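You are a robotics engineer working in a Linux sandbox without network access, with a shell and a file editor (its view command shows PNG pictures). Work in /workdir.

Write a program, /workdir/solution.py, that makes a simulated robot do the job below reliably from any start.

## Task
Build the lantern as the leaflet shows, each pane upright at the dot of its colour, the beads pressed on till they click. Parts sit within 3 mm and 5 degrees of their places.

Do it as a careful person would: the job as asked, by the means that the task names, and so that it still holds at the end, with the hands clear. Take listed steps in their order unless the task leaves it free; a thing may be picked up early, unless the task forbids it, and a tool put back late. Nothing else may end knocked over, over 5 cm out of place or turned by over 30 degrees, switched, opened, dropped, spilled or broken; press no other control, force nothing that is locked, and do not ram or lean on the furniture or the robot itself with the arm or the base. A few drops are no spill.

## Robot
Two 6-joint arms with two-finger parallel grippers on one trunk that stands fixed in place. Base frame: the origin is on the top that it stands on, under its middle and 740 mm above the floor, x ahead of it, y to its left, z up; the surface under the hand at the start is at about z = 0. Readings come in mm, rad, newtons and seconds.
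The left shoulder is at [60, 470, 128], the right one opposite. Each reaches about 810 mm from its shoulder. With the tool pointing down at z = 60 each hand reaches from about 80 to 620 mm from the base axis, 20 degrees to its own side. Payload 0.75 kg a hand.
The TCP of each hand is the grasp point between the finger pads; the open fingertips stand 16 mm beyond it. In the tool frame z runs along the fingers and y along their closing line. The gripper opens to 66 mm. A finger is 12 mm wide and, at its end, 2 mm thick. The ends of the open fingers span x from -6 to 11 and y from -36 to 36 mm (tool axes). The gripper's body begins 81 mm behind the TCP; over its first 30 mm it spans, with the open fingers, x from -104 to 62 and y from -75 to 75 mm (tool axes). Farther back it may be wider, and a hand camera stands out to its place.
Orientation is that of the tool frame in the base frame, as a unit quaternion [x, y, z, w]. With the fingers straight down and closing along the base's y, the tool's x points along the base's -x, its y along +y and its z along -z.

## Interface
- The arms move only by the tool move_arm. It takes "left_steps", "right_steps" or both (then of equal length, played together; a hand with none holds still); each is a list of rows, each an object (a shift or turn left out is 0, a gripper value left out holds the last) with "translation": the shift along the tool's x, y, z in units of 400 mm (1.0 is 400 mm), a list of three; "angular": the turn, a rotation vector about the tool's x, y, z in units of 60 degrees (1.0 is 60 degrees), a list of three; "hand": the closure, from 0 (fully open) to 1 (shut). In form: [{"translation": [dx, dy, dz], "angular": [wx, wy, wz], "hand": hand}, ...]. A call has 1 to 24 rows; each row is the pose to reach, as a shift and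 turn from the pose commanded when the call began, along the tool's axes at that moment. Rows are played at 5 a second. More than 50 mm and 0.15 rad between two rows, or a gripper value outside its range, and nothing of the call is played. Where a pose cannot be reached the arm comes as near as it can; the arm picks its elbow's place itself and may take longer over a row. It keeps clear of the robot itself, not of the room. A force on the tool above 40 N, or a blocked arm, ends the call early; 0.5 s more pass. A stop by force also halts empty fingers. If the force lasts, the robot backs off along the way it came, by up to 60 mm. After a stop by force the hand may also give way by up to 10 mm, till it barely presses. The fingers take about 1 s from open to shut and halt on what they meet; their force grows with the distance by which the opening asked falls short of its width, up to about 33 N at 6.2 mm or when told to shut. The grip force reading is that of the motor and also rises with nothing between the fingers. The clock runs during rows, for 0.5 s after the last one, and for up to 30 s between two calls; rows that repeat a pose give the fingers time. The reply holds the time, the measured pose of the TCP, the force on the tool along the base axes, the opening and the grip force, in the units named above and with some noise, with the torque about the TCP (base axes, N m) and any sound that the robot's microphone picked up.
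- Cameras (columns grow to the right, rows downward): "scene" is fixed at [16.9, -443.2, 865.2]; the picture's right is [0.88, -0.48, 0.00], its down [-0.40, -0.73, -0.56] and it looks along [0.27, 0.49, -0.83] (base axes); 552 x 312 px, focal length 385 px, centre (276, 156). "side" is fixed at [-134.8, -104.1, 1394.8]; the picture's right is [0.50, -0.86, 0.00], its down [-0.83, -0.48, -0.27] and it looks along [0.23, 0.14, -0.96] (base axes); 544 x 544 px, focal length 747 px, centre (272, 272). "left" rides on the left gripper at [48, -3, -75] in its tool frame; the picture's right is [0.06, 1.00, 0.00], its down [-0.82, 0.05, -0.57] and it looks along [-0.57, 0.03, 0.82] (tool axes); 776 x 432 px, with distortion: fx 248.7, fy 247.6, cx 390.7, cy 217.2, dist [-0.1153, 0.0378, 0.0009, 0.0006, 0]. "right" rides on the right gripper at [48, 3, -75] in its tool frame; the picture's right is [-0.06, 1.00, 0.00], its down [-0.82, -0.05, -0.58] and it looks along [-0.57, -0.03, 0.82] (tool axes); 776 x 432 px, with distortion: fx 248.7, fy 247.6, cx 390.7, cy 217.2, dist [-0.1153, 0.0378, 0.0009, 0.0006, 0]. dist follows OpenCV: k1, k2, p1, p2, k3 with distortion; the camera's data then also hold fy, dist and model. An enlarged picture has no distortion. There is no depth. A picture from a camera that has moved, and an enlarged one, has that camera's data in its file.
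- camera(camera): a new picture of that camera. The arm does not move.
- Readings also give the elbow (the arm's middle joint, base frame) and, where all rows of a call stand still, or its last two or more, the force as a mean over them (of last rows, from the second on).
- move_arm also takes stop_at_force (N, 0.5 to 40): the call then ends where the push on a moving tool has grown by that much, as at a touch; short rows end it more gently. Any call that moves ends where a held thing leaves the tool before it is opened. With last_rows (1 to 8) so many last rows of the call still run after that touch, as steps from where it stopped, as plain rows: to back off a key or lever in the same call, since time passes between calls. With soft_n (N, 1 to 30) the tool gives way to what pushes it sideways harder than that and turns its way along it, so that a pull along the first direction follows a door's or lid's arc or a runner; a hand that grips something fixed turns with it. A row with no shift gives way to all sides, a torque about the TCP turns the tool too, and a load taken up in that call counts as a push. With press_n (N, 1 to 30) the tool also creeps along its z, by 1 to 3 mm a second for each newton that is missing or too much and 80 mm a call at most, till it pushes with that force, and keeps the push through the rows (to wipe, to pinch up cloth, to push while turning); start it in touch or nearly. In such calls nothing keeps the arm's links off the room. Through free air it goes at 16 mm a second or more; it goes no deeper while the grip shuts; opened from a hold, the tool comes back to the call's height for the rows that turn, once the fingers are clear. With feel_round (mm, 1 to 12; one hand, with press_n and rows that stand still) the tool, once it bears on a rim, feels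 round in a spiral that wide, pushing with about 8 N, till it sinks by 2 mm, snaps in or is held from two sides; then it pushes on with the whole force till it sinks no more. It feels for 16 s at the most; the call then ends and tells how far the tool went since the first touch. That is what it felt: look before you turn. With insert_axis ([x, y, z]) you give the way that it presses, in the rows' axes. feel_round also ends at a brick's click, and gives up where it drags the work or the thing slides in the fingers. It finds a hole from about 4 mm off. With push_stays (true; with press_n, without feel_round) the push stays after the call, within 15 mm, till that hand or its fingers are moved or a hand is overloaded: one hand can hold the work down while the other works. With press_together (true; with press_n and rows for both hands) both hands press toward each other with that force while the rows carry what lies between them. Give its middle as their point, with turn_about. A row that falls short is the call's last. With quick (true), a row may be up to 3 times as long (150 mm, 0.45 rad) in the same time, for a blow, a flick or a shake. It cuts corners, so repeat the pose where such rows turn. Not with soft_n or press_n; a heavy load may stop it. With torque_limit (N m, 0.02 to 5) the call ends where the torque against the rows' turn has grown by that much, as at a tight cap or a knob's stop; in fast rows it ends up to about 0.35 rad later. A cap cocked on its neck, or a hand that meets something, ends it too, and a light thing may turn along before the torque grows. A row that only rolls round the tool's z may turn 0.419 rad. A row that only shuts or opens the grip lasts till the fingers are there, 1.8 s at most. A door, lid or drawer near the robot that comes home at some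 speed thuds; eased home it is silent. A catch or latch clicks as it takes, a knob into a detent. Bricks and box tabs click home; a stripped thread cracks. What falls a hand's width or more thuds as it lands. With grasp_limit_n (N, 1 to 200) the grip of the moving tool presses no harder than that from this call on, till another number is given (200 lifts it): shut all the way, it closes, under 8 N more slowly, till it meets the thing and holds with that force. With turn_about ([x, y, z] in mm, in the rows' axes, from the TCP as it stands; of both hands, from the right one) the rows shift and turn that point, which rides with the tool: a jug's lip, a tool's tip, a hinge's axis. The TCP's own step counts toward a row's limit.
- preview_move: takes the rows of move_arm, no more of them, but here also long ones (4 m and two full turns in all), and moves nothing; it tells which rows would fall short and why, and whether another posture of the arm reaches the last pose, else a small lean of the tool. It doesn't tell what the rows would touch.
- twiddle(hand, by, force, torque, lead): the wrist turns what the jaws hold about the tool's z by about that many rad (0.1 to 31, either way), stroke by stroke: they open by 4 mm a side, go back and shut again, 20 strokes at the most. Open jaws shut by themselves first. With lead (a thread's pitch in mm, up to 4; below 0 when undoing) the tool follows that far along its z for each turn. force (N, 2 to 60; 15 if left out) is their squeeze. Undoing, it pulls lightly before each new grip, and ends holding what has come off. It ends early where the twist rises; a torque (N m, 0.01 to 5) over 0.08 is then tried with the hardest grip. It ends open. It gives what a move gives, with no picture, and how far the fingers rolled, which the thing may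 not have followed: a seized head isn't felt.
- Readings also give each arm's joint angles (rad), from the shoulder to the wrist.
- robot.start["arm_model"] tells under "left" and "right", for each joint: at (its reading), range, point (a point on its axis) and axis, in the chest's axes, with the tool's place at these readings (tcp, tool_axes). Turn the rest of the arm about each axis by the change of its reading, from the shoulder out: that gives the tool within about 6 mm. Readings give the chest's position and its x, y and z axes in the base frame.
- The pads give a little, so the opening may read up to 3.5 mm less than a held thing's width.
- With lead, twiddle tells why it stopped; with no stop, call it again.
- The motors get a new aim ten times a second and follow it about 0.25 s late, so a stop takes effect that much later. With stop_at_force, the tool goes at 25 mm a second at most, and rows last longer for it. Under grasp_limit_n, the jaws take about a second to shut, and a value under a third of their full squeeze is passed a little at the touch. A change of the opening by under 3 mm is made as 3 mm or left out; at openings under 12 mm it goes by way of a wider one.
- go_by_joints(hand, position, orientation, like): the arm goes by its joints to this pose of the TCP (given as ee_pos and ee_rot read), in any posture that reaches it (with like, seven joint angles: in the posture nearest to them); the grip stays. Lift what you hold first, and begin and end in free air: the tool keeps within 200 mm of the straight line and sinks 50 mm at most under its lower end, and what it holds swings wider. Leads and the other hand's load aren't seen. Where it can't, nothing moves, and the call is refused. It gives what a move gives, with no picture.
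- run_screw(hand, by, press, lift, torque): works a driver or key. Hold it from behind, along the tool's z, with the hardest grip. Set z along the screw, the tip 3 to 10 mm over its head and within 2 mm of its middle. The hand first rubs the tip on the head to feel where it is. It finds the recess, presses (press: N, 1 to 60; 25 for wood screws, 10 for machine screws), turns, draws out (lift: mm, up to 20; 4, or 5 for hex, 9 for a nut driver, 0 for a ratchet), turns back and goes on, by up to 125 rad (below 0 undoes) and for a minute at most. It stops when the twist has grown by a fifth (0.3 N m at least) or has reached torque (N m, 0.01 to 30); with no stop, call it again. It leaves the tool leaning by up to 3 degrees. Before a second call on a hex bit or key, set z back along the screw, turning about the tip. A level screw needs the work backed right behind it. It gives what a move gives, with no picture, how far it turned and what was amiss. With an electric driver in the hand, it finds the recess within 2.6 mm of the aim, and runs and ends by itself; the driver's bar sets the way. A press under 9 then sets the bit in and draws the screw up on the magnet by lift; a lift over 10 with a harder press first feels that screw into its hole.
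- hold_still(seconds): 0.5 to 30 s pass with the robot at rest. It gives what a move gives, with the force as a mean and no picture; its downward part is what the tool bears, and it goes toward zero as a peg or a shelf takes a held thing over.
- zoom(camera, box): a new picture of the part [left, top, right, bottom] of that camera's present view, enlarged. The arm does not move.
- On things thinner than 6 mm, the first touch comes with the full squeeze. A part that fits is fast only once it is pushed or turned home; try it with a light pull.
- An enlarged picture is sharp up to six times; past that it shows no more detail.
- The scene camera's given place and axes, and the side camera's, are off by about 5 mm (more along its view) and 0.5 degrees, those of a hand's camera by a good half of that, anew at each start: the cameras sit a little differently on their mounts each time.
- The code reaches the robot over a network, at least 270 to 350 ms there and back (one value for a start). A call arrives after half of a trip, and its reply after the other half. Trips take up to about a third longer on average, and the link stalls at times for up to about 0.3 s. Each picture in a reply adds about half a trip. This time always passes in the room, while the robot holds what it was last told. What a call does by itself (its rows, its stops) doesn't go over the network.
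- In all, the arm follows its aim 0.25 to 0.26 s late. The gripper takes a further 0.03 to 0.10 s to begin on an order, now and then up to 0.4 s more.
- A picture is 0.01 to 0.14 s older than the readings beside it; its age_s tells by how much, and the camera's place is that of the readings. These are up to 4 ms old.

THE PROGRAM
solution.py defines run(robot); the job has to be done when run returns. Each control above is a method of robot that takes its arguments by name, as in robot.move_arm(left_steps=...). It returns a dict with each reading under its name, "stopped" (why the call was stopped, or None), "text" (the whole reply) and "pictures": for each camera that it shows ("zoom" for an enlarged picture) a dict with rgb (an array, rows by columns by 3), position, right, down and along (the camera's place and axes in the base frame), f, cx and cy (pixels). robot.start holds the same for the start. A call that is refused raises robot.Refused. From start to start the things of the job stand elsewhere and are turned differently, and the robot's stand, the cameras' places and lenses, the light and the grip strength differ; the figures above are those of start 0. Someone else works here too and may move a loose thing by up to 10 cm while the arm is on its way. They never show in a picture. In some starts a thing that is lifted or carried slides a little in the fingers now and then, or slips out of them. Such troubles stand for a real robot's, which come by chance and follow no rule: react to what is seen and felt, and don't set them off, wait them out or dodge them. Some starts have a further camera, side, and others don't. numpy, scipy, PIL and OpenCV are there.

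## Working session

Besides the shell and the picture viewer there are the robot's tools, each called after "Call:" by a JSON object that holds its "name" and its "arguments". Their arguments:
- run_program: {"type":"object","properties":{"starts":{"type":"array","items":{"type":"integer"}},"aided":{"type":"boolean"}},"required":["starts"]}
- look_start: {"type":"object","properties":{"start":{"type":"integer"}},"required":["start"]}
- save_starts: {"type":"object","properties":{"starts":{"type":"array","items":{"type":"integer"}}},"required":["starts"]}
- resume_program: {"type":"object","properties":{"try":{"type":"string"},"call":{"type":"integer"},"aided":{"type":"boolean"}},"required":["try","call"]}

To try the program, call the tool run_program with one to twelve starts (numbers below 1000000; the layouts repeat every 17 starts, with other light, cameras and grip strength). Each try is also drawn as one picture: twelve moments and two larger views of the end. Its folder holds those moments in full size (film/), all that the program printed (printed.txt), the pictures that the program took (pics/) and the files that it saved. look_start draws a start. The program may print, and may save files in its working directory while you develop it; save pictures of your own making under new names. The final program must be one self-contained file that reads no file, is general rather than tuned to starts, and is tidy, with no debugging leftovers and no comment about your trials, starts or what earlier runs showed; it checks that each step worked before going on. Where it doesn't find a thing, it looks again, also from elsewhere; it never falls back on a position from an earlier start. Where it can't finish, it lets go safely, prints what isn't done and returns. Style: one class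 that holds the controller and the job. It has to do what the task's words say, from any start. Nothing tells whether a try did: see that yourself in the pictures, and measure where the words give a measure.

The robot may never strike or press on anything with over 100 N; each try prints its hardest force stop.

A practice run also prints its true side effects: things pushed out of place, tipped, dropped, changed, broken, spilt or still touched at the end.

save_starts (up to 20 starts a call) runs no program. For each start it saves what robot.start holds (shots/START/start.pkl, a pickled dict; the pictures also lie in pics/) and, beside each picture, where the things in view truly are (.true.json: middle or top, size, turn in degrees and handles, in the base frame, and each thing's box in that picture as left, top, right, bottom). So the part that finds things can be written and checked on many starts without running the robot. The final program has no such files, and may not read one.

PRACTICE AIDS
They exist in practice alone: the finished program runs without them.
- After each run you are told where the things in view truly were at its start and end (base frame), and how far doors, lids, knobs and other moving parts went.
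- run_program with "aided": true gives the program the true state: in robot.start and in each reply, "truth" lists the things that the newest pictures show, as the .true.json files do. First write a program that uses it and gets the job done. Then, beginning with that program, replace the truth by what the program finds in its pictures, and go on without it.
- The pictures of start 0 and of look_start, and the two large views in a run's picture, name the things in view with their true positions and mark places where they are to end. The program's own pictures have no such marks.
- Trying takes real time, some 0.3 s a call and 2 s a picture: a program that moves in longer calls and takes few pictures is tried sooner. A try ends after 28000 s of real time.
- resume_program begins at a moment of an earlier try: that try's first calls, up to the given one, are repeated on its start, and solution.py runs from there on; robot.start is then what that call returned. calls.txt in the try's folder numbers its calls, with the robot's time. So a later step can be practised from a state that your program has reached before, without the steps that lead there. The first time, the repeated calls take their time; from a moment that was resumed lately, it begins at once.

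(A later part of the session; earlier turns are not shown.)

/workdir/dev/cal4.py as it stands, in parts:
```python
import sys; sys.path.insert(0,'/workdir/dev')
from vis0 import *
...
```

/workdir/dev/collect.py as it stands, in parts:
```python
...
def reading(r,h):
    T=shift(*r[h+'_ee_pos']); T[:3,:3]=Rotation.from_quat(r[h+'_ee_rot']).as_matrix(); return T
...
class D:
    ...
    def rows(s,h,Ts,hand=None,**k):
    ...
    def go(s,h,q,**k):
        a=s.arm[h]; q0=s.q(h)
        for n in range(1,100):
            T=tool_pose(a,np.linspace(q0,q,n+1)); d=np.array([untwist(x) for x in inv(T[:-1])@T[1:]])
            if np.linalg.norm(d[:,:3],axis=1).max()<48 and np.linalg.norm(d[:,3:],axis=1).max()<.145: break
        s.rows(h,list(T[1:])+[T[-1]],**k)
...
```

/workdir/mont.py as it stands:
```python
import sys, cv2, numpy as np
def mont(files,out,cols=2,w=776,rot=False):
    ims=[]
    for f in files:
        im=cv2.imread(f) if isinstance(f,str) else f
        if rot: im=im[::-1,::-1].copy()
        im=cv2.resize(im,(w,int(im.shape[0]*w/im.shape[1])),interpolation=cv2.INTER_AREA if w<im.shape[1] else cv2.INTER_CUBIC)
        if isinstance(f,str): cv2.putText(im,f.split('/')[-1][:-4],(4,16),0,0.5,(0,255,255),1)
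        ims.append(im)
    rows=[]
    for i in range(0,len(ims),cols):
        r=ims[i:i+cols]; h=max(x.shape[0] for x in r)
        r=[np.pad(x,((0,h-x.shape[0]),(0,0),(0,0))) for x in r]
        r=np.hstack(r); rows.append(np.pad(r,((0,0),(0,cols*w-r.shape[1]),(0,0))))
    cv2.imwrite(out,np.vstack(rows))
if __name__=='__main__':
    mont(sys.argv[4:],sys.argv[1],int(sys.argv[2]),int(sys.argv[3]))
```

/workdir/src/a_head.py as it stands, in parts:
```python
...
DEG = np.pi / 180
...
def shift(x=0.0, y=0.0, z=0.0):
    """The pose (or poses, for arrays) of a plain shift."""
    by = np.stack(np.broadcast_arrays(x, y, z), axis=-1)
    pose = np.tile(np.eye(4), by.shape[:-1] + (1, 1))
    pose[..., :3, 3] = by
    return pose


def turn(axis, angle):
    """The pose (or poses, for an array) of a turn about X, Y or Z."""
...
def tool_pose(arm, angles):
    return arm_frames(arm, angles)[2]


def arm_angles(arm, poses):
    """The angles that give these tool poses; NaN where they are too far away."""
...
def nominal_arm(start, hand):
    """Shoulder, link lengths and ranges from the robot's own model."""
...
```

View /workdir/m1.png

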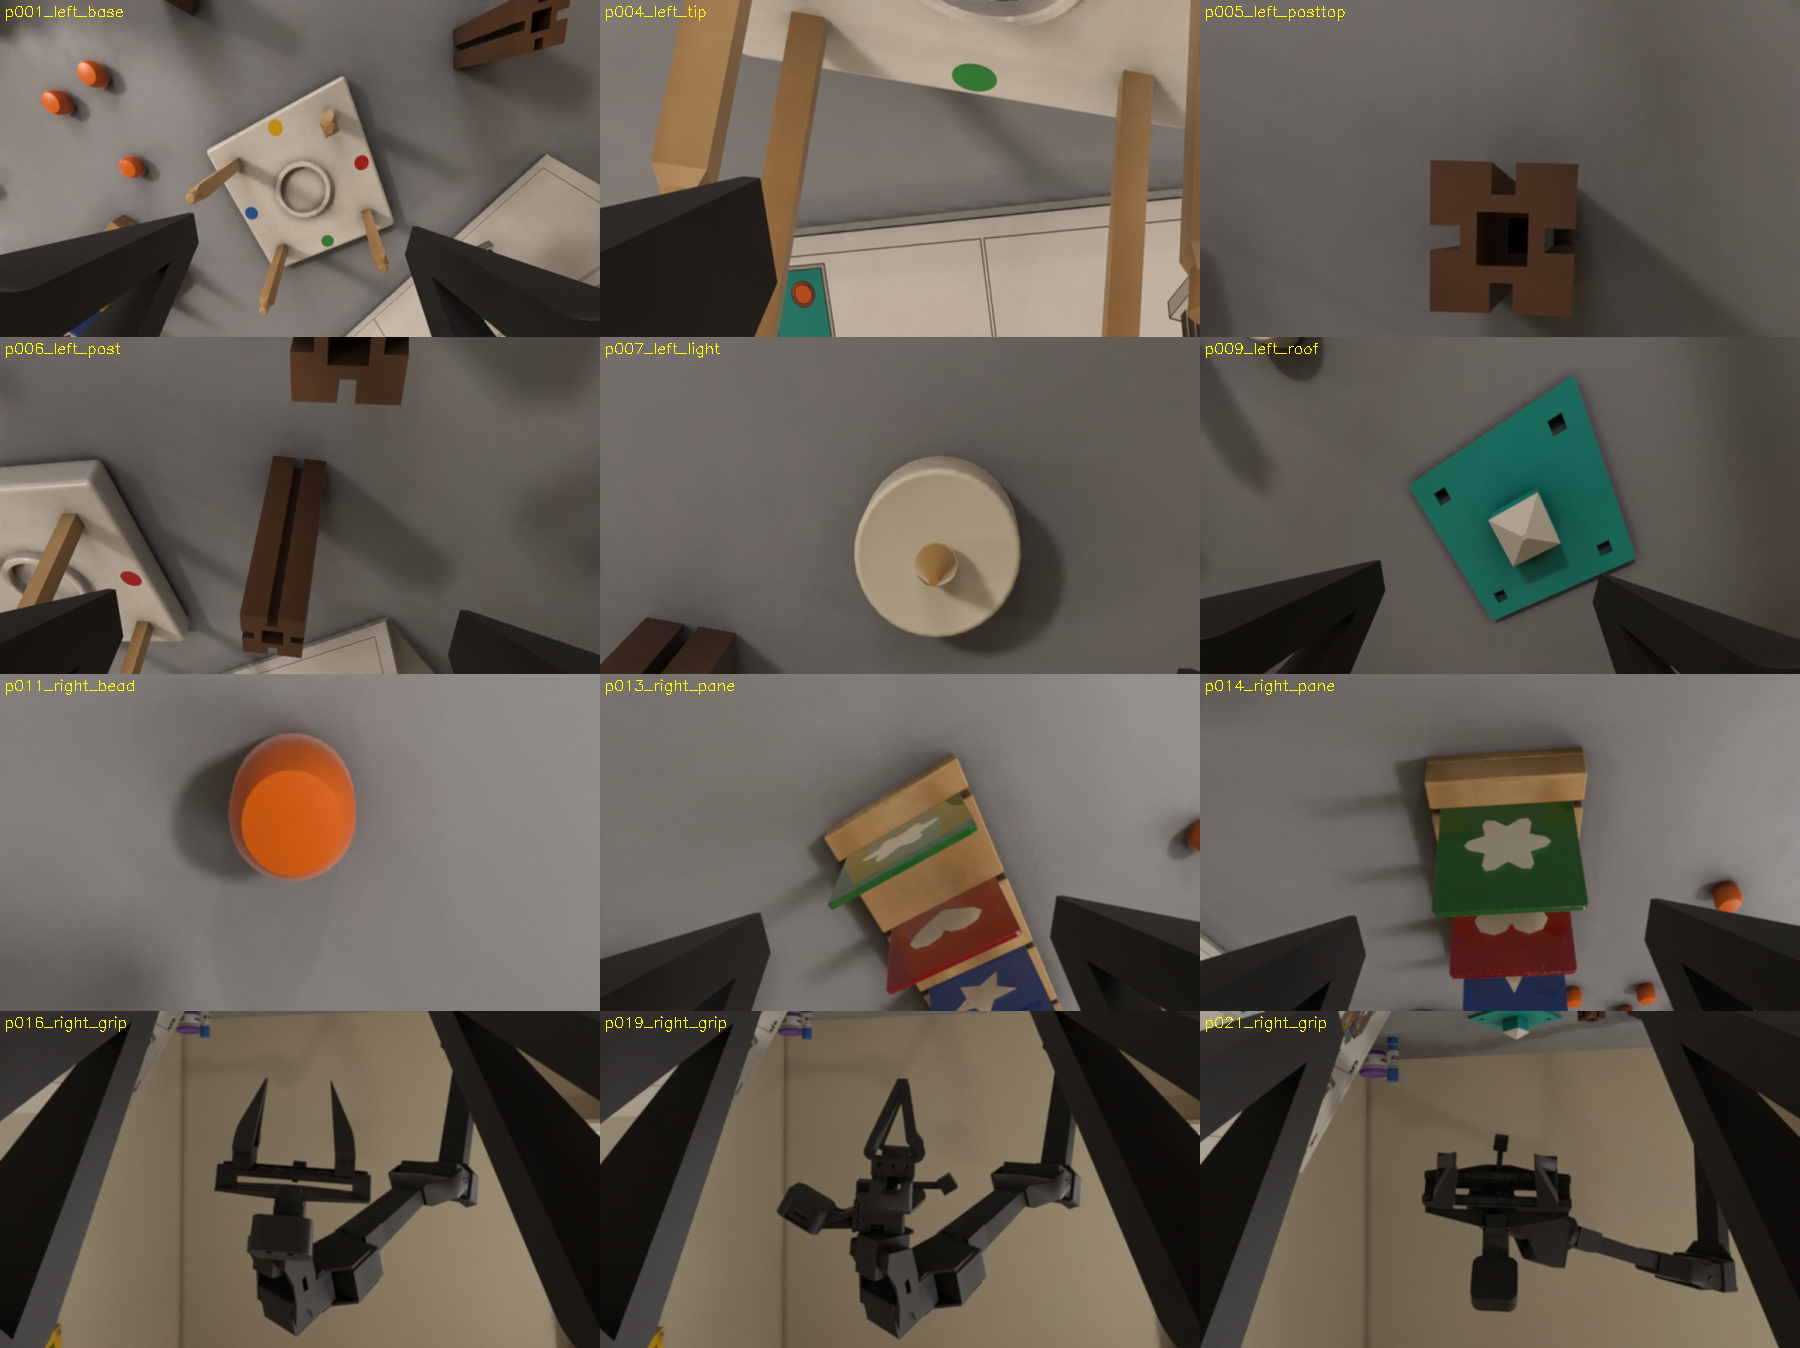

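```bash
cd /workdir && cat > /tmp/fine.py <<'E'
import sys; sys.path.insert(0,'/workdir/dev')
from collect import *
np.set_printoptions(precision=1,suppress=True,linewidth=200,floatmode='fixed')
def jac(a,q):
    T=tool_pose(a,q); out=[]
    for e in np.eye(6):
        T2=tool_pose(a,q+1e-5*e); out.append(np.r_[(T2[:3,3]-T[:3,3])/1000,Rotation.from_matrix(T2[:3,:3]@T[:3,:3].T).as_rotvec()]/1e-5)
    return np.array(out)
for s in(0,4,8):
    L=pickle.load(open(f'runs/009_start{s}/log.pkl','rb')); M=L['moves']; M=M[M.index('fine')+1:]
    a=nominal_arm(L['start'],'right')
    c=np.array([arm_angles(a,m[1]) for m in M])*1000; q=np.array([arm_angles(a,reading(m[3],'right')) for m in M])*1000; t=np.array([m[3]['time'] for m in M])
    j=np.array([m[3]['right_joint angles'] for m in M])[:,[0,1,3,4,5,6]]*1000*[1,-1,-1,1,1,1]; j=j+(q-j).mean(0)
    J=jac(a,c[5]/1000)
    tau=np.array([J@np.r_[m[3].get('right_mean force',m[3]['right_wrist_force']),m[3]['right_torque']] for m in M])
    e=j-c
    for k in range(6):
        A=np.c_[e[2:,k],np.ones(len(e)-2)]; x=np.linalg.lstsq(A,tau[2:,k],rcond=None)[0]; r=(tau[2:,k]-A@x)/x[0]
        mv=[i for i in range(3,len(c)) if not np.allclose(c[i],c[i-1])]; st=[i for i in range(3,len(c)) if i not in mv]
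        print(s,k,f'Kp {x[0]*1000:.1f} bias {-x[1]/x[0]:.1f} res {r.std():.1f} dres move {np.std([r[i-2]-r[i-3] for i in mv]):.1f} still {np.std([r[i-2]-r[i-3] for i in st]):.1f} | dq still {np.std([j[i,k]-j[i-1,k] for i in st]):.2f} move {np.std([j[i,k]-j[i-1,k] for i in mv]):.2f}')
    if s==4:
        for k in(0,1,2):
            o=sorted((c[i,k]-j[i-1,k],j[i,k]-j[i-1,k],c[i,k]-c[i-1,k]) for i in mv); print(' '.join(f'{a:.0f}({d:.0f}):{b:.0f}' for a,b,d in o))
E
python3 /tmp/fine.py;  python3 mont.py m1.png 4 480 runs/009_start5/p00{1,2,3,4,5,6}*.png runs/009_start5/p01{2,3,4,5,6}*.png runs/009_start5/p02{4,5,6}*.png runs/009_start10/p00{3,1}*.png
```

```text
0 0 Kp 45.2 bias 3.6 res 4.6 dres move 6.6 still 3.6 | dq still 0.75 move 2.41
0 1 Kp 37.8 bias -0.1 res 25.5 dres move 34.6 still 6.9 | dq still 0.80 move 1.02
0 2 Kp 218.6 bias 1.3 res 7.2 dres move 10.1 still 2.0 | dq still 1.29 move 6.62
0 3 Kp 4.4 bias -4.9 res 28.3 dres move 45.1 still 16.4 | dq still 0.94 move 9.29
0 4 Kp 82.3 bias -1.9 res 15.0 dres move 18.8 still 2.8 | dq still 0.97 move 11.06
0 5 Kp 7.9 bias 2.7 res 8.7 dres move 12.5 still 4.1 | dq still 0.65 move 7.29
4 0 Kp 46.7 bias 2.6 res 3.6 dres move 4.9 still 2.7 | dq still 0.57 move 2.74
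4 1 Kp 60.0 bias 0.8 res 14.9 dres move 19.9 still 4.9 | dq still 0.72 move 2.98
4 2 Kp 108.3 bias 0.4 res 16.8 dres move 21.5 still 4.4 | dq still 1.25 move 5.88
4 3 Kp 14.0 bias -9.5 res 7.6 dres move 12.7 still 4.4 | dq still 0.73 move 10.53
4 4 Kp 135.6 bias -1.1 res 7.4 dres move 8.8 still 1.8 | dq still 0.93 move 10.86
4 5 Kp 13.1 bias 4.1 res 4.7 dres move 5.7 still 3.0 | dq still 0.62 move 6.05
-21(-17):-10 -14(-10):-5 -12(-5):-3 -9(-6):-2 -9(-6):0 -8(-1):0 -6(-9):2 -5(-3):0 -4(-3):0 -4(-1):0 -4(-1):1 -4(-4):0 -4(-4):0 -3(1):0 -3(-2):0 -3(-1):0 -3(0):0 -3(-1):0 -3(-2):0 -2(-2):0 -2(-1):0 -2(4):0 -2(-2):0 -2(7):0 -2(-3):0 -1(-0):0 -1(2):0 -1(3):0 -0(1):0 -0(5):0 -0(2):0 0(3):0 0(2):0 1(3):0 1(2):0 1(5):0 2(7):2 8(15):5 8(17):11
-16(-23):-16 -8(-4):-1 -8(-10):-6 -7(-3):0 -7(-2):0 -7(-3):0 -7(-2):-1 -5(-7):0 -4(-3):0 -3(3):0 -3(-2):0 -3(-9):-2 -3(-4):0 -3(-2):0 -2(-5):0 -2(-3):0 -1(2):0 -1(1):0 -1(-4):0 -0(7):0 -0(-2):0 0(0):0 0(-1):0 0(0):0 1(-3):0 1(2):0 2(-6):0 2(-2):0 2(1):0 3(6):0 3(3):0 4(3):0 4(4):0 5(4):0 6(7):0 7(-7):2 9(-2):0 20(19):5 20(27):5
-30(-26):-19 -17(-11):-12 -15(-20):-5 -14(-6):0 -14(-17):-14 -12(-15):-5 -4(-6):-2 -2(5):0 -2(-2):0 -1(-7):-2 -0(-5):-5 1(-3):0 1(1):-2 1(-5):0 2(-4):0 2(2):0 3(-2):-2 3(-4):0 4(4):0 4(-2):-2 5(3):0 5(-4):2 5(-6):0 5(2):0 5(0):0 5(17):5 7(4):2 7(-2):0 8(1):3 8(6):0 8(9):11 9(3):0 9(2):2 9(6):0 11(6):0 13(6):5 17(19):3 20(22):16 23(21):10
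8 0 Kp 49.4 bias 3.8 res 3.6 dres move 5.6 still 3.4 | dq still 0.52 move 2.09
8 1 Kp 57.3 bias -1.0 res 15.8 dres move 23.8 still 5.7 | dq still 0.66 move 2.91
8 2 Kp 167.7 bias 0.8 res 10.1 dres move 14.8 still 3.6 | dq still 1.28 move 5.85
8 3 Kp 13.4 bias -9.0 res 8.4 dres move 12.9 still 5.8 | dq still 0.75 move 10.41
8 4 Kp 153.6 bias 1.4 res 6.7 dres move 8.4 still 2.0 | dq still 1.20 move 9.75
8 5 Kp 14.6 bias 2.5 res 4.1 dres move 5.7 still 2.4 | dq still 0.72 move 5.35
```

```bash
cd /workdir && cat > solution.py <<'E'
import sys; sys.path.insert(0,'/workdir/dev')
from collect import *
def run(robot):
    d=D(robot); h='right'; a=d.arm[h]; out=[]
    T0=shift(250,-20,215)@turn(Z,67*DEG)@turn(Y,np.pi-15*DEG); q0=arm_angles(a,T0); d.go(h,q0)
    d.r=robot.hold_still(seconds=30)
    def step(tag,dqs,**k):
        d.rows(h,[tool_pose(a,q0+np.array(dq)/1000) for dq in dqs],**k); out.append((tag,np.array(dqs[-1],float),reading(d.r,h),d.r['time']))
    z=np.zeros(6); I=np.eye(6); s=int(os.getcwd().split('start')[-1])
    step('rest',[z])
    for i in range(12): step('tiny',[z+I[5]*0.05*(i%2)])
    if s==0:
        for j in(0,2):
            for v in np.arange(1,41)*.5: step(f'ramp{j}',[I[j]*v])
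            for v in 20-np.arange(1,21)*1.: step(f'back{j}',[I[j]*v])
    if s==1:
        for j in(4,3):
            for v in np.arange(1,31)*1.: step(f'ramp{j}',[I[j]*v])
            for v in 30-np.arange(1,16)*2.: step(f'back{j}',[I[j]*v])
    if s==2:
        for i in range(20): step('sh',[-I[1]*25,-I[1]*25]); step('sh',[I[1]*15,I[1]*15])
        for i in range(10): step('shslow',[I[1]*v for v in np.linspace(15,-25,10)]); step('shslow',[I[1]*v for v in np.linspace(-25,15,10)])
    if s==3:
        for i in range(12): step('w',[I[0]*15,I[0]*15]); step('w',[-I[0]*15,-I[0]*15])
        for i in range(12): step('wslow',[I[0]*v for v in np.linspace(-15,15,12)]); step('wslow',[I[0]*v for v in np.linspace(15,-15,12)])
    pickle.dump((T0,q0,out,a),open('out.pkl','wb'))
E
```

```text
(no output)
```

Call:
{"name": "run_program", "arguments": {"starts": [0,1,2,3]}}

```text
start 0: the program ran to its end; ended at 175 s after 135 calls; force stops 0; side effects: none; picture: runs/010_start0/film.png
truly, at the start (base frame, mm): lantern base middle [320.0, 52.0, 62.0], turned 156.0 degrees; battery tea light middle [261.0, 355.0, 18.0], turned 102.0 degrees; grooved post middle [165.0, 96.0, 45.0], turned -75.0 degrees; grooved post middle [85.0, 229.0, 45.0], turned 174.0 degrees; grooved post middle [268.0, 280.0, 45.0], turned 59.0 degrees; grooved post middle [344.0, 208.0, 45.0], turned -125.0 degrees; lantern pane middle [238.0, -161.0, 51.0], turned -5.0 degrees; lantern pane middle [228.0, -263.0, 51.0], turned -5.0 degrees; lantern pane middle [242.0, -114.0, 51.0], turned -5.0 degrees; lantern pane middle [233.0, -214.0, 51.0], turned -5.0 degrees; lantern roof middle [357.0, 515.0, 21.0], turned 36.0 degrees; cap bead middle [140.0, 6.0, 9.0], turned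 -158.0 degrees; cap bead middle [86.0, -159.0, 9.0], turned -105.0 degrees; cap bead middle [124.0, -33.0, 9.0], turned -102.0 degrees; cap bead middle [193.0, -39.0, 9.0], turned -4.0 degrees; slotted block middle [235.0, -187.0, 11.0], turned -95.0 degrees
truly, at the end (base frame, mm): lantern base middle [320.0, 52.0, 62.0], turned 156.0 degrees; battery tea light middle [261.0, 355.0, 18.0], turned 102.0 degrees; grooved post middle [165.0, 96.0, 45.0], turned -75.0 degrees; grooved post middle [85.0, 229.0, 45.0], turned 174.0 degrees; grooved post middle [268.0, 280.0, 45.0], turned 59.0 degrees; grooved post middle [344.0, 208.0, 45.0], turned -125.0 degrees; lantern pane middle [238.0, -161.0, 51.0], turned -5.0 degrees; lantern pane middle [228.0, -263.0, 51.0], turned -5.0 degrees; lantern pane middle [242.0, -114.0, 51.0], turned -5.0 degrees; lantern pane middle [233.0, -214.0, 51.0], turned -5.0 degrees; lantern roof middle [357.0, 515.0, 21.0], turned 36.0 degrees; cap bead middle [140.0, 6.0, 9.0], turned -158.0 degrees; cap bead middle [86.0, -159.0, 9.0], turned -105.0 degrees; cap bead middle [124.0, -33.0, 9.0], turned -102.0 degrees; cap bead middle [193.0, -39.0, 9.0], turned -4.0 degrees; slotted block middle [235.0, -187.0, 11.0], turned -95.0 degrees

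start 1: the program ran to its end; ended at 144 s after 105 calls; force stops 0; side effects: none; picture: runs/010_start1/film.png
truly, at the start (base frame, mm): lantern base middle [370.0, -48.0, 62.0], turned 165.0 degrees; battery tea light middle [104.0, 27.0, 18.0], turned 174.0 degrees; grooved post middle [157.0, -27.0, 45.0], turned 104.0 degrees; grooved post middle [331.0, 222.0, 45.0], turned 179.0 degrees; grooved post middle [99.0, 82.0, 45.0], turned 111.0 degrees; grooved post middle [225.0, 111.0, 45.0], turned -28.0 degrees; lantern pane middle [368.0, -238.0, 51.0], turned -23.0 degrees; lantern pane middle [328.0, -333.0, 51.0], turned -23.0 degrees; lantern pane middle [386.0, -194.0, 51.0], turned -23.0 degrees; lantern pane middle [347.0, -287.0, 51.0], turned -23.0 degrees; lantern roof middle [535.0, 275.0, 21.0], turned 175.0 degrees; cap bead middle [54.0, -143.0, 9.0], turned 136.0 degrees; cap bead middle [129.0, -117.0, 9.0], turned -74.0 degrees; cap bead middle [266.0, -127.0, 9.0], turned 50.0 degrees; cap bead middle [161.0, -252.0, 9.0], turned 68.0 degrees; slotted block middle [358.0, -262.0, 11.0], turned -113.0 degrees
truly, at the end (base frame, mm): lantern base middle [370.0, -48.0, 62.0], turned 165.0 degrees; battery tea light middle [104.0, 27.0, 18.0], turned 174.0 degrees; grooved post middle [157.0, -27.0, 45.0], turned 104.0 degrees; grooved post middle [331.0, 222.0, 45.0], turned 179.0 degrees; grooved post middle [99.0, 82.0, 45.0], turned 111.0 degrees; grooved post middle [225.0, 111.0, 45.0], turned -28.0 degrees; lantern pane middle [368.0, -238.0, 51.0], turned -23.0 degrees; lantern pane middle [328.0, -333.0, 51.0], turned -23.0 degrees; lantern pane middle [386.0, -194.0, 51.0], turned -23.0 degrees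; lantern pane middle [347.0, -287.0, 51.0], turned -23.0 degrees; lantern roof middle [535.0, 275.0, 21.0], turned 175.0 degrees; cap bead middle [54.0, -143.0, 9.0], turned 136.0 degrees; cap bead middle [129.0, -117.0, 9.0], turned -74.0 degrees; cap bead middle [266.0, -127.0, 9.0], turned 50.0 degrees; cap bead middle [161.0, -252.0, 9.0], turned 68.0 degrees; leaflet middle [610.0, -69.0, 133.0], turned -84.0 degrees

start 2: the program ran to its end; ended at 155 s after 75 calls; force stops 0; side effects: none; picture: runs/010_start2/film.png
truly, at the start (base frame, mm): lantern base middle [346.0, 185.0, 62.0], turned -177.0 degrees; battery tea light middle [455.0, 366.0, 18.0], turned 64.0 degrees; grooved post middle [258.0, 88.0, 45.0], turned 135.0 degrees; grooved post middle [504.0, 421.0, 45.0], turned 97.0 degrees; grooved post middle [241.0, 28.0, 45.0], turned 179.0 degrees; grooved post middle [495.0, 485.0, 45.0], turned 166.0 degrees; lantern pane middle [380.0, -91.0, 51.0], turned -6.0 degrees; lantern pane middle [369.0, -193.0, 51.0], turned -6.0 degrees; lantern pane middle [385.0, -44.0, 51.0], turned -6.0 degrees; lantern pane middle [374.0, -144.0, 51.0], turned -6.0 degrees; lantern roof middle [323.0, 397.0, 21.0], turned -68.0 degrees; cap bead middle [288.0, -113.0, 9.0], turned 63.0 degrees; cap bead middle [86.0, 43.0, 9.0], turned -101.0 degrees; cap bead middle [284.0, 32.0, 9.0], turned 15.0 degrees; cap bead middle [232.0, -54.0, 9.0], turned -145.0 degrees; slotted block middle [377.0, -117.0, 11.0], turned -96.0 degrees
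truly, at the end (base frame, mm): lantern base middle [346.0, 185.0, 62.0], turned -177.0 degrees; battery tea light middle [455.0, 366.0, 18.0], turned 64.0 degrees; grooved post middle [258.0, 88.0, 45.0], turned 135.0 degrees; grooved post middle [504.0, 421.0, 45.0], turned 97.0 degrees; grooved post middle [241.0, 28.0, 45.0], turned 179.0 degrees; grooved post middle [495.0, 485.0, 45.0], turned 166.0 degrees; lantern pane middle [380.0, -91.0, 51.0], turned -6.0 degrees; lantern pane middle [369.0, -193.0, 51.0], turned -6.0 degrees; lantern pane middle [385.0, -44.0, 51.0], turned -6.0 degrees; lantern pane middle [374.0, -144.0, 51.0], turned -6.0 degrees; lantern roof middle [323.0, 397.0, 21.0], turned -68.0 degrees; cap bead middle [288.0, -113.0, 9.0], turned 63.0 degrees; cap bead middle [86.0, 43.0, 9.0], turned -101.0 degrees; cap bead middle [284.0, 32.0, 9.0], turned 15.0 degrees; cap bead middle [232.0, -54.0, 9.0], turned -145.0 degrees; slotted block middle [377.0, -117.0, 11.0], turned -96.0 degrees

start 3: the program ran to its end; ended at 154 s after 63 calls; force stops 0; side effects: none; picture: runs/010_start3/film.png
truly, at the start (base frame, mm): lantern base middle [187.0, 47.0, 62.0], turned -23.0 degrees; battery tea light middle [464.0, -26.0, 18.0], turned 8.0 degrees; grooved post middle [354.0, 102.0, 45.0], turned 95.0 degrees; grooved post middle [390.0, 9.0, 45.0], turned 165.0 degrees; grooved post middle [229.0, 210.0, 45.0], turned 80.0 degrees; grooved post middle [300.0, 112.0, 45.0], turned 71.0 degrees; lantern pane middle [303.0, -229.0, 51.0], turned 23.0 degrees; lantern pane middle [343.0, -324.0, 51.0], turned 23.0 degrees; lantern pane middle [284.0, -186.0, 51.0], turned 23.0 degrees; lantern pane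 middle [323.0, -278.0, 51.0], turned 23.0 degrees; lantern roof middle [308.0, 387.0, 21.0], turned 109.0 degrees; cap bead middle [154.0, -111.0, 9.0], turned 81.0 degrees; cap bead middle [154.0, -73.0, 9.0], turned 61.0 degrees; cap bead middle [300.0, -65.0, 9.0], turned -166.0 degrees; cap bead middle [227.0, -90.0, 9.0], turned 134.0 degrees; slotted block middle [313.0, -254.0, 11.0], turned -67.0 degrees
truly, at the end (base frame, mm): lantern base middle [187.0, 47.0, 62.0], turned -23.0 degrees; battery tea light middle [464.0, -26.0, 18.0], turned 8.0 degrees; grooved post middle [354.0, 102.0, 45.0], turned 95.0 degrees; grooved post middle [390.0, 9.0, 45.0], turned 165.0 degrees; grooved post middle [229.0, 210.0, 45.0], turned 80.0 degrees; grooved post middle [300.0, 112.0, 45.0], turned 71.0 degrees; lantern pane middle [303.0, -229.0, 51.0], turned 23.0 degrees; lantern pane middle [343.0, -324.0, 51.0], turned 23.0 degrees; lantern pane middle [284.0, -186.0, 51.0], turned 23.0 degrees; lantern pane middle [323.0, -278.0, 51.0], turned 23.0 degrees; lantern roof middle [308.0, 387.0, 21.0], turned 109.0 degrees; cap bead middle [154.0, -111.0, 9.0], turned 81.0 degrees; cap bead middle [154.0, -73.0, 9.0], turned 61.0 degrees; cap bead middle [300.0, -65.0, 9.0], turned -166.0 degrees; cap bead middle [227.0, -90.0, 9.0], turned 134.0 degrees; slotted block middle [313.0, -254.0, 11.0], turned -67.0 degrees
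```

View /workdir/m1.png

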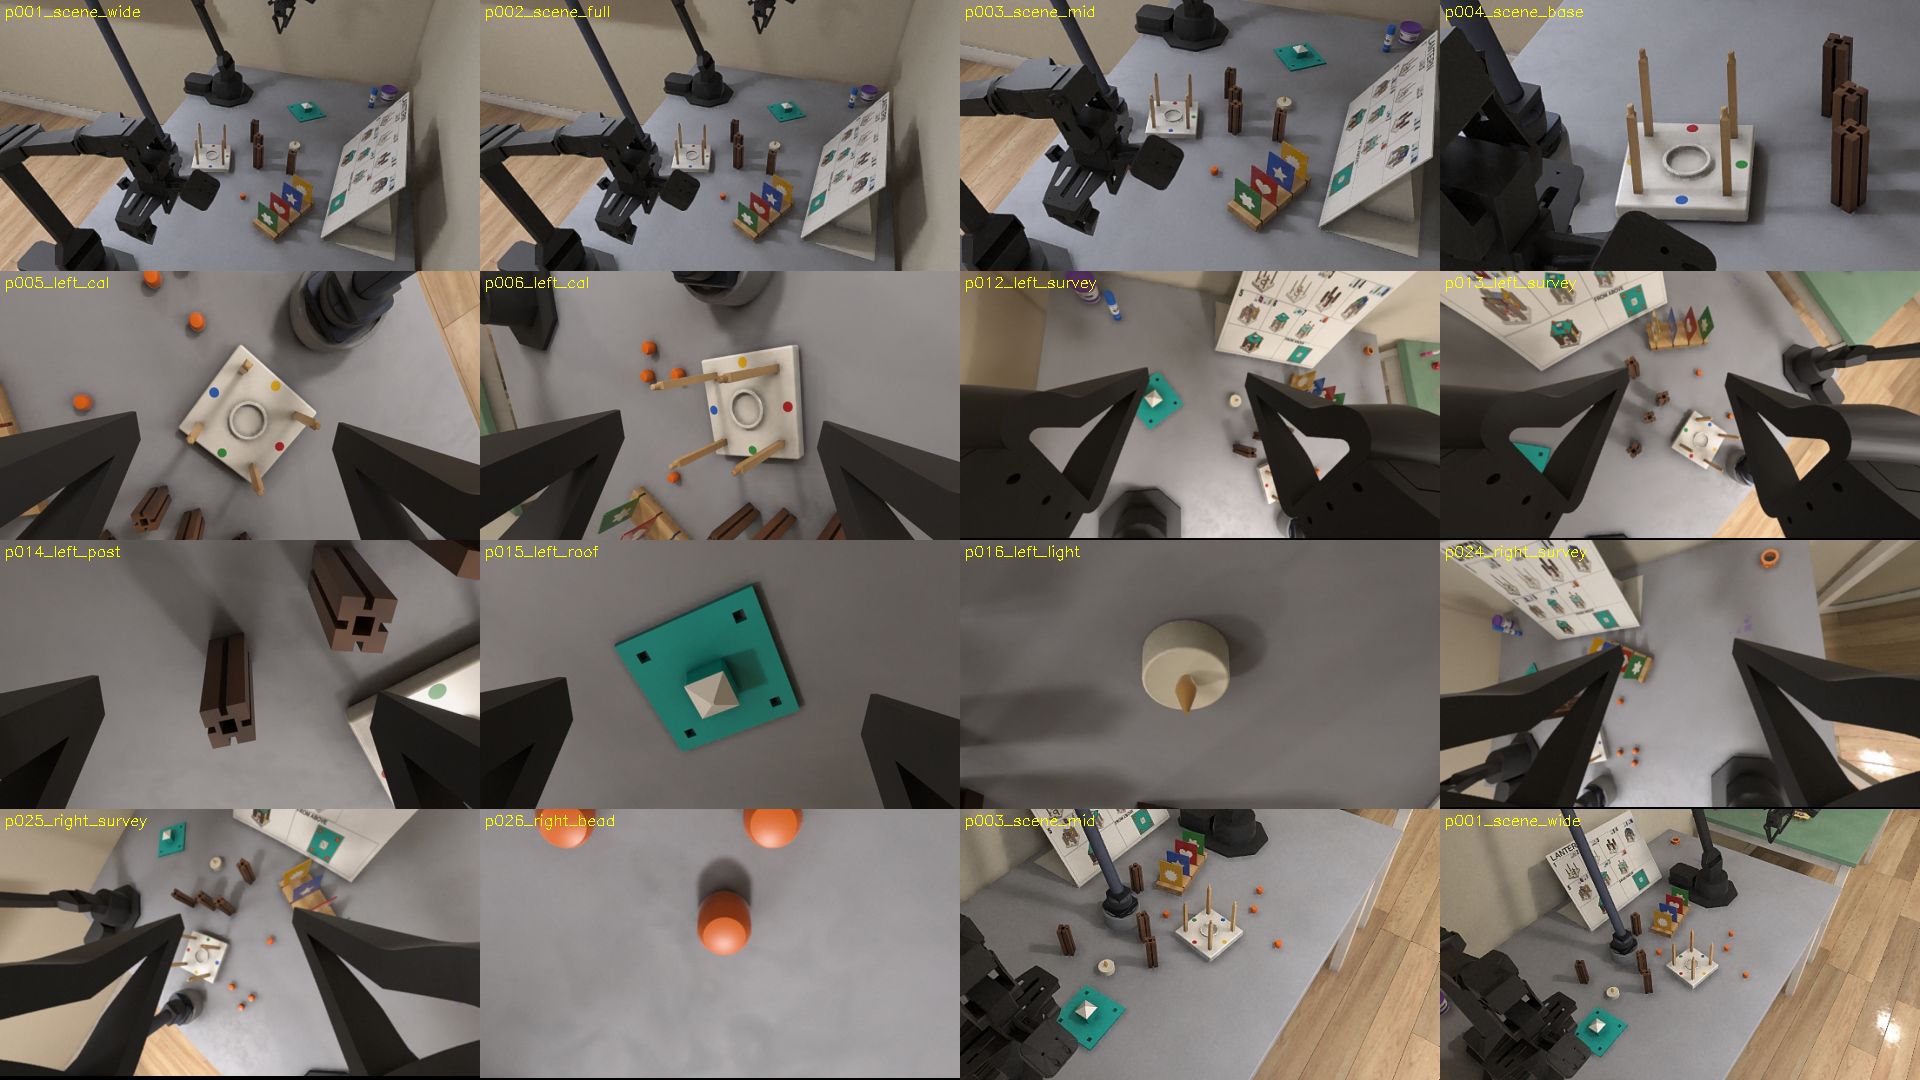

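```bash
cd /workdir && cat > /tmp/fine.py <<'E'
import sys; sys.path.insert(0,'/workdir/dev')
from collect import *
import itertools
for s in range(4):
    T0,q0,out,a=pickle.load(open(f'runs/010_start{s}/out.pkl','rb'))
    A=turn(Z,q0[0])[:3,:3]
    print('start',s,'rest err',((arm_angles(a,out[0][2])-q0)*1000).round(1))
    for tag,g in itertools.groupby(out,lambda o:o[0]):
        g=list(g); P=np.array([(o[2][:3,3]-T0[:3,3])@A for o in g])
        if tag=='rest': continue
        print(' ',tag)
        for k,n in enumerate('rtz'):
            if np.ptp(P[:,k])>.35: print('    ',n,' '.join(f'{v:.1f}' for v in P[:,k]))
E
python3 /tmp/fine.py
```

```text
start 0 rest err [-2.8 -4.   2.7 -4.2 -3.7  2.8]
  tiny
     z -0.8 -0.9 -0.9 -0.9 -1.0 -1.0 -1.0 -1.1 -1.1 -1.1 -1.2 -1.2
  ramp0
     r 1.8 1.8 1.7 1.7 1.6 1.6 1.6 1.5 1.2 1.2 1.1 1.0 0.9 0.8 0.7 0.6 0.7 0.6 0.6 0.6 0.5 0.5 0.5 0.5 0.6 0.5 0.4 0.6 0.4 0.3 0.4 0.3 0.2 0.4 0.4 0.4 0.4 0.4 0.1 0.2
     t -1.9 -1.9 -1.5 -1.5 -1.4 -1.3 -1.2 -1.1 -0.8 -0.7 -0.2 -0.0 0.0 0.1 0.2 0.7 0.7 1.0 1.2 1.2 1.7 1.7 2.1 2.2 2.2 2.3 2.3 2.7 2.8 3.5 4.0 4.9 6.2 6.2 6.2 6.2 6.3 6.3 6.4 6.4
     z -1.2 -1.3 -1.4 -1.5 -1.6 -1.4 -1.5 -1.5 -1.6 -1.6 -1.8 -1.9 -1.9 -2.0 -2.0 -2.0 -2.0 -2.1 -2.1 -2.2 -2.2 -2.1 -2.0 -2.0 -2.0 -2.1 -2.1 -2.3 -2.3 -2.4 -2.4 -2.5 -2.4 -2.3 -2.3 -2.3 -2.4 -2.4 -2.4 -2.3
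  back0
     r 0.2 0.2 0.3 0.3 0.3 0.3 -0.3 -0.7 -0.5 -0.7 -0.7 -0.5 -0.2 -0.5 -0.4 -0.4 -0.3 -0.0 -0.1 -0.0
     t 6.5 6.5 6.5 6.5 6.5 6.5 6.5 5.7 5.6 5.6 5.2 4.8 4.0 2.7 2.5 2.4 2.4 1.1 -0.0 -0.7
     z -2.3 -2.2 -2.2 -2.1 -2.1 -2.0 -2.1 -2.1 -2.0 -2.0 -1.8 -1.6 -1.6 -1.7 -1.6 -1.5 -1.4 -1.3 -1.2 -1.3
  ramp2
     r -0.5 -0.5 -0.5 -0.4 -0.5 -0.5 -0.7 -0.6 -0.5 1.1 1.2 1.1 1.1 1.1 1.0 1.1 1.1 0.8 1.4 2.1 2.0 2.3 2.3 2.2 1.8 1.5 1.6 1.2 1.2 1.2 1.4 1.5 1.6 1.5 1.6 3.0 3.0 2.9 3.0 2.6
     t -0.7 -0.7 -0.7 -0.8 -0.8 -0.8 -0.8 -0.8 -0.9 -0.4 -0.5 -0.5 -0.5 -0.6 -0.6 -0.7 -0.7 -0.9 -0.8 -1.1 -1.1 -1.3 -1.3 -1.3 -1.3 -1.5 -1.5 -1.6 -1.6 -1.6 -1.7 -1.4 -1.5 -1.5 -1.6 -1.9 -1.9 -1.9 -1.9 -1.8
     z -1.4 -1.3 -1.3 -1.2 -1.2 -1.1 -1.1 -0.9 -0.7 0.1 0.1 0.0 0.0 0.0 -0.1 -0.1 -0.1 -0.2 -0.4 -0.3 -0.3 -0.1 -0.1 -0.2 -0.2 0.0 0.2 0.2 0.3 0.4 0.5 0.5 0.6 0.7 0.9 1.4 1.5 1.5 1.6 1.5
  back2
     r 3.2 4.0 4.0 3.9 2.2 2.2 2.2 2.2 2.5 2.4 2.0 1.6 1.7 1.6 -0.2 -0.2 0.3 0.3 0.3 0.2
     t -1.4 -1.3 -1.2 -1.4 -1.3 -1.4 -1.4 -1.4 -1.5 -1.5 -1.7 -1.6 -1.7 -1.7 -1.7 -1.7 -1.8 -1.8 -1.7 -1.8
     z 1.8 1.9 1.4 1.4 0.8 0.9 1.0 0.9 1.0 0.8 -0.9 -2.3 -2.4 -2.4 -2.7 -2.6 -2.6 -2.7 -2.8 -2.9
start 1 rest err [  2.  -21.1  19.6 -14.9  14.6   8.1]
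  tiny
  ramp4
     r 3.2 2.9 2.5 2.4 1.2 1.2 0.8 0.6 -1.0 -1.1 -1.1 -0.9 -1.0 -1.0 -1.2 -1.4 -3.2 -3.2 -3.1 -3.2 -3.2 -3.3 -3.2 -4.5 -4.2 -4.2 -4.2 -4.2 -4.2 -4.5
     t -2.2 -2.2 -2.3 -2.3 -2.1 -2.1 -1.9 -1.9 -1.8 -1.8 -1.8 -1.8 -1.7 -1.6 -1.7 -1.7 -1.7 -1.7 -1.6 -1.4 -1.4 -1.3 -1.2 -1.2 -1.2 -1.2 -1.2 -1.2 -1.2 -1.2
     z -4.9 -5.4 -5.5 -5.6 -7.3 -7.3 -8.7 -8.9 -9.3 -9.2 -9.1 -8.9 -8.9 -8.9 -9.4 -9.4 -9.8 -9.6 -9.4 -9.1 -9.0 -8.9 -8.8 -9.0 -8.8 -8.8 -8.7 -8.7 -8.7 -9.2
  back4
     r -4.6 -5.0 -5.1 -5.0 -5.0 -4.8 -4.7 -2.5 -2.5 -2.5 -2.5 -2.1 -2.0 -1.9 -0.8
     t -1.3 -1.2 -1.2 -1.2 -1.2 -1.2 -1.1 -1.9 -1.9 -1.9 -1.8 -1.5 -1.5 -1.4 -1.3
     z -9.2 -9.3 -9.2 -9.0 -8.5 -7.9 -7.7 -7.1 -7.1 -7.0 -6.7 -6.2 -6.1 -6.0 -5.9
  ramp3
     r -0.8 -0.7 -0.5 -0.4 -0.3 -0.5 -0.4 0.5 0.5 0.4 0.4 0.4 0.4 0.9 0.8 0.7 0.7 -0.0 -0.1 -0.0 -0.0 -0.0 0.2 0.1 0.1 0.1 -0.3 -0.4 -0.5 1.2
     t -1.3 -1.3 -1.3 -1.3 -1.2 -1.1 -1.0 0.9 0.9 0.8 0.8 0.8 0.8 0.8 0.9 0.8 0.9 3.4 3.4 3.4 3.4 3.4 3.3 3.5 3.5 3.5 3.6 3.6 3.7 5.5
     z -5.9 -5.8 -5.6 -5.5 -5.4 -5.3 -5.2 -4.9 -4.9 -4.9 -4.9 -4.9 -4.9 -4.8 -4.9 -5.0 -5.0 -5.0 -4.9 -4.9 -4.8 -4.8 -4.8 -4.8 -4.8 -4.9 -5.0 -4.9 -4.8 -4.4
  back3
     r 1.0 1.0 1.0 0.9 0.8 0.8 0.8 1.1 0.8 0.1 0.1 0.1 0.3 0.3 0.3
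     t 5.5 5.1 4.3 4.3 3.4 3.4 3.4 2.4 2.4 1.3 1.3 1.3 0.2 0.2 0.2
     z -4.5 -4.6 -4.8 -4.9 -4.7 -4.7 -4.9 -5.1 -5.3 -5.3 -5.2 -5.2 -5.2 -5.1 -5.1
start 2 rest err [ 1.  -1.1 -8.1 -3.2 -5.4  4.8]
  tiny
     z -3.1 -3.0 -2.9 -2.8 -2.8 -2.7 -2.7 -2.7 -2.6 -2.5 -2.5 -2.4
  sh
     r 0.4 -2.1 -1.4 -3.2 -0.3 -1.7 -0.9 -2.2 0.3 -3.1 -0.1 -3.8 -2.1 -2.4 -1.2 -2.9 -1.0 -2.5 -0.4 -1.9 -0.7 -1.7 -1.0 -1.6 -0.3 -2.5 -1.2 -2.4 -0.5 -2.7 -0.6 -2.6 -1.1 -2.4 -1.1 -2.8 -1.7 -2.7 -2.4 -3.1
     t 0.4 0.5 0.5 0.1 0.2 0.2 -0.0 -0.0 0.1 0.3 0.1 0.1 -0.0 -0.0 -0.2 0.3 0.0 0.1 -0.1 0.2 -0.1 0.1 0.1 0.3 0.1 0.3 0.1 0.2 0.3 0.4 0.3 0.2 -0.0 0.4 0.3 0.3 0.0 0.3 0.2 -0.2
     z -7.4 -1.4 -10.1 -0.6 -5.0 0.9 -9.0 -1.6 -7.5 -1.0 -6.1 -2.4 -7.4 0.5 -9.9 -1.8 -7.5 2.1 -8.8 0.4 -9.0 1.3 -7.4 1.4 -6.2 -0.6 -8.8 0.0 -5.6 -1.2 -6.1 0.3 -10.1 -1.2 -9.5 0.3 -9.5 -0.5 -10.3 -1.2
  shslow
     r -0.8 -1.5 0.7 -2.5 0.2 -2.2 0.2 -3.1 0.2 -1.6 -1.4 -2.1 -0.5 -1.1 -0.1 -2.2 -0.9 -2.3 0.3 -2.5
     t -0.1 0.4 0.1 0.2 0.1 0.3 0.2 0.2 0.1 0.1 -0.0 0.2 -0.2 0.4 0.1 0.1 0.1 0.1 -0.2 0.2
     z -7.8 -0.1 -5.7 -1.1 -7.3 0.3 -4.7 -2.3 -4.6 1.9 -9.0 0.4 -7.4 3.0 -4.6 1.2 -8.3 -2.6 -5.9 0.4
start 3 rest err [-118.7   73.9  -88.4   -7.4   54.6  169. ]
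  tiny
  w
     r -37.2 -39.5 -37.3 -39.3 -37.7 -39.0 -39.1 -40.3 -38.6 -39.6 -37.2 -39.6 -37.8 -39.7 -38.1 -39.2 -38.7 -40.0 -38.4 -39.2 -37.8 -39.6 -37.9 -39.5
     t -55.4 -66.5 -55.7 -66.2 -55.9 -66.4 -55.3 -65.8 -55.3 -67.0 -55.4 -65.9 -55.8 -66.4 -55.8 -67.3 -55.4 -67.2 -55.6 -66.4 -55.6 -66.9 -55.4 -66.9
     z 1.7 1.0 0.8 0.6 0.7 -0.2 0.3 0.6 0.5 0.8 0.9 0.5 0.7 0.4 0.5 0.3 0.9 1.0 1.0 1.1 1.2 1.1 1.1 0.7
  wslow
     r -38.7 -39.7 -38.3 -39.1 -39.4 -39.0 -38.5 -39.5 -38.4 -39.1 -38.7 -39.2 -38.4 -39.6 -37.8 -39.2 -38.8 -39.1 -38.6 -39.1 -38.9 -39.2 -38.5 -38.6
     t -55.9 -65.9 -55.8 -66.2 -55.7 -66.5 -55.8 -65.9 -55.7 -66.0 -56.0 -66.1 -55.8 -66.2 -55.9 -66.0 -55.8 -65.9 -55.6 -65.9 -55.5 -66.8 -56.1 -65.2
     z 1.2 1.7 1.6 0.7 1.6 2.0 1.7 1.9 1.7 1.0 1.5 1.8 2.1 2.1 2.2 2.3 1.8 2.0 2.2 1.7 2.5 3.0 2.7 1.9
```

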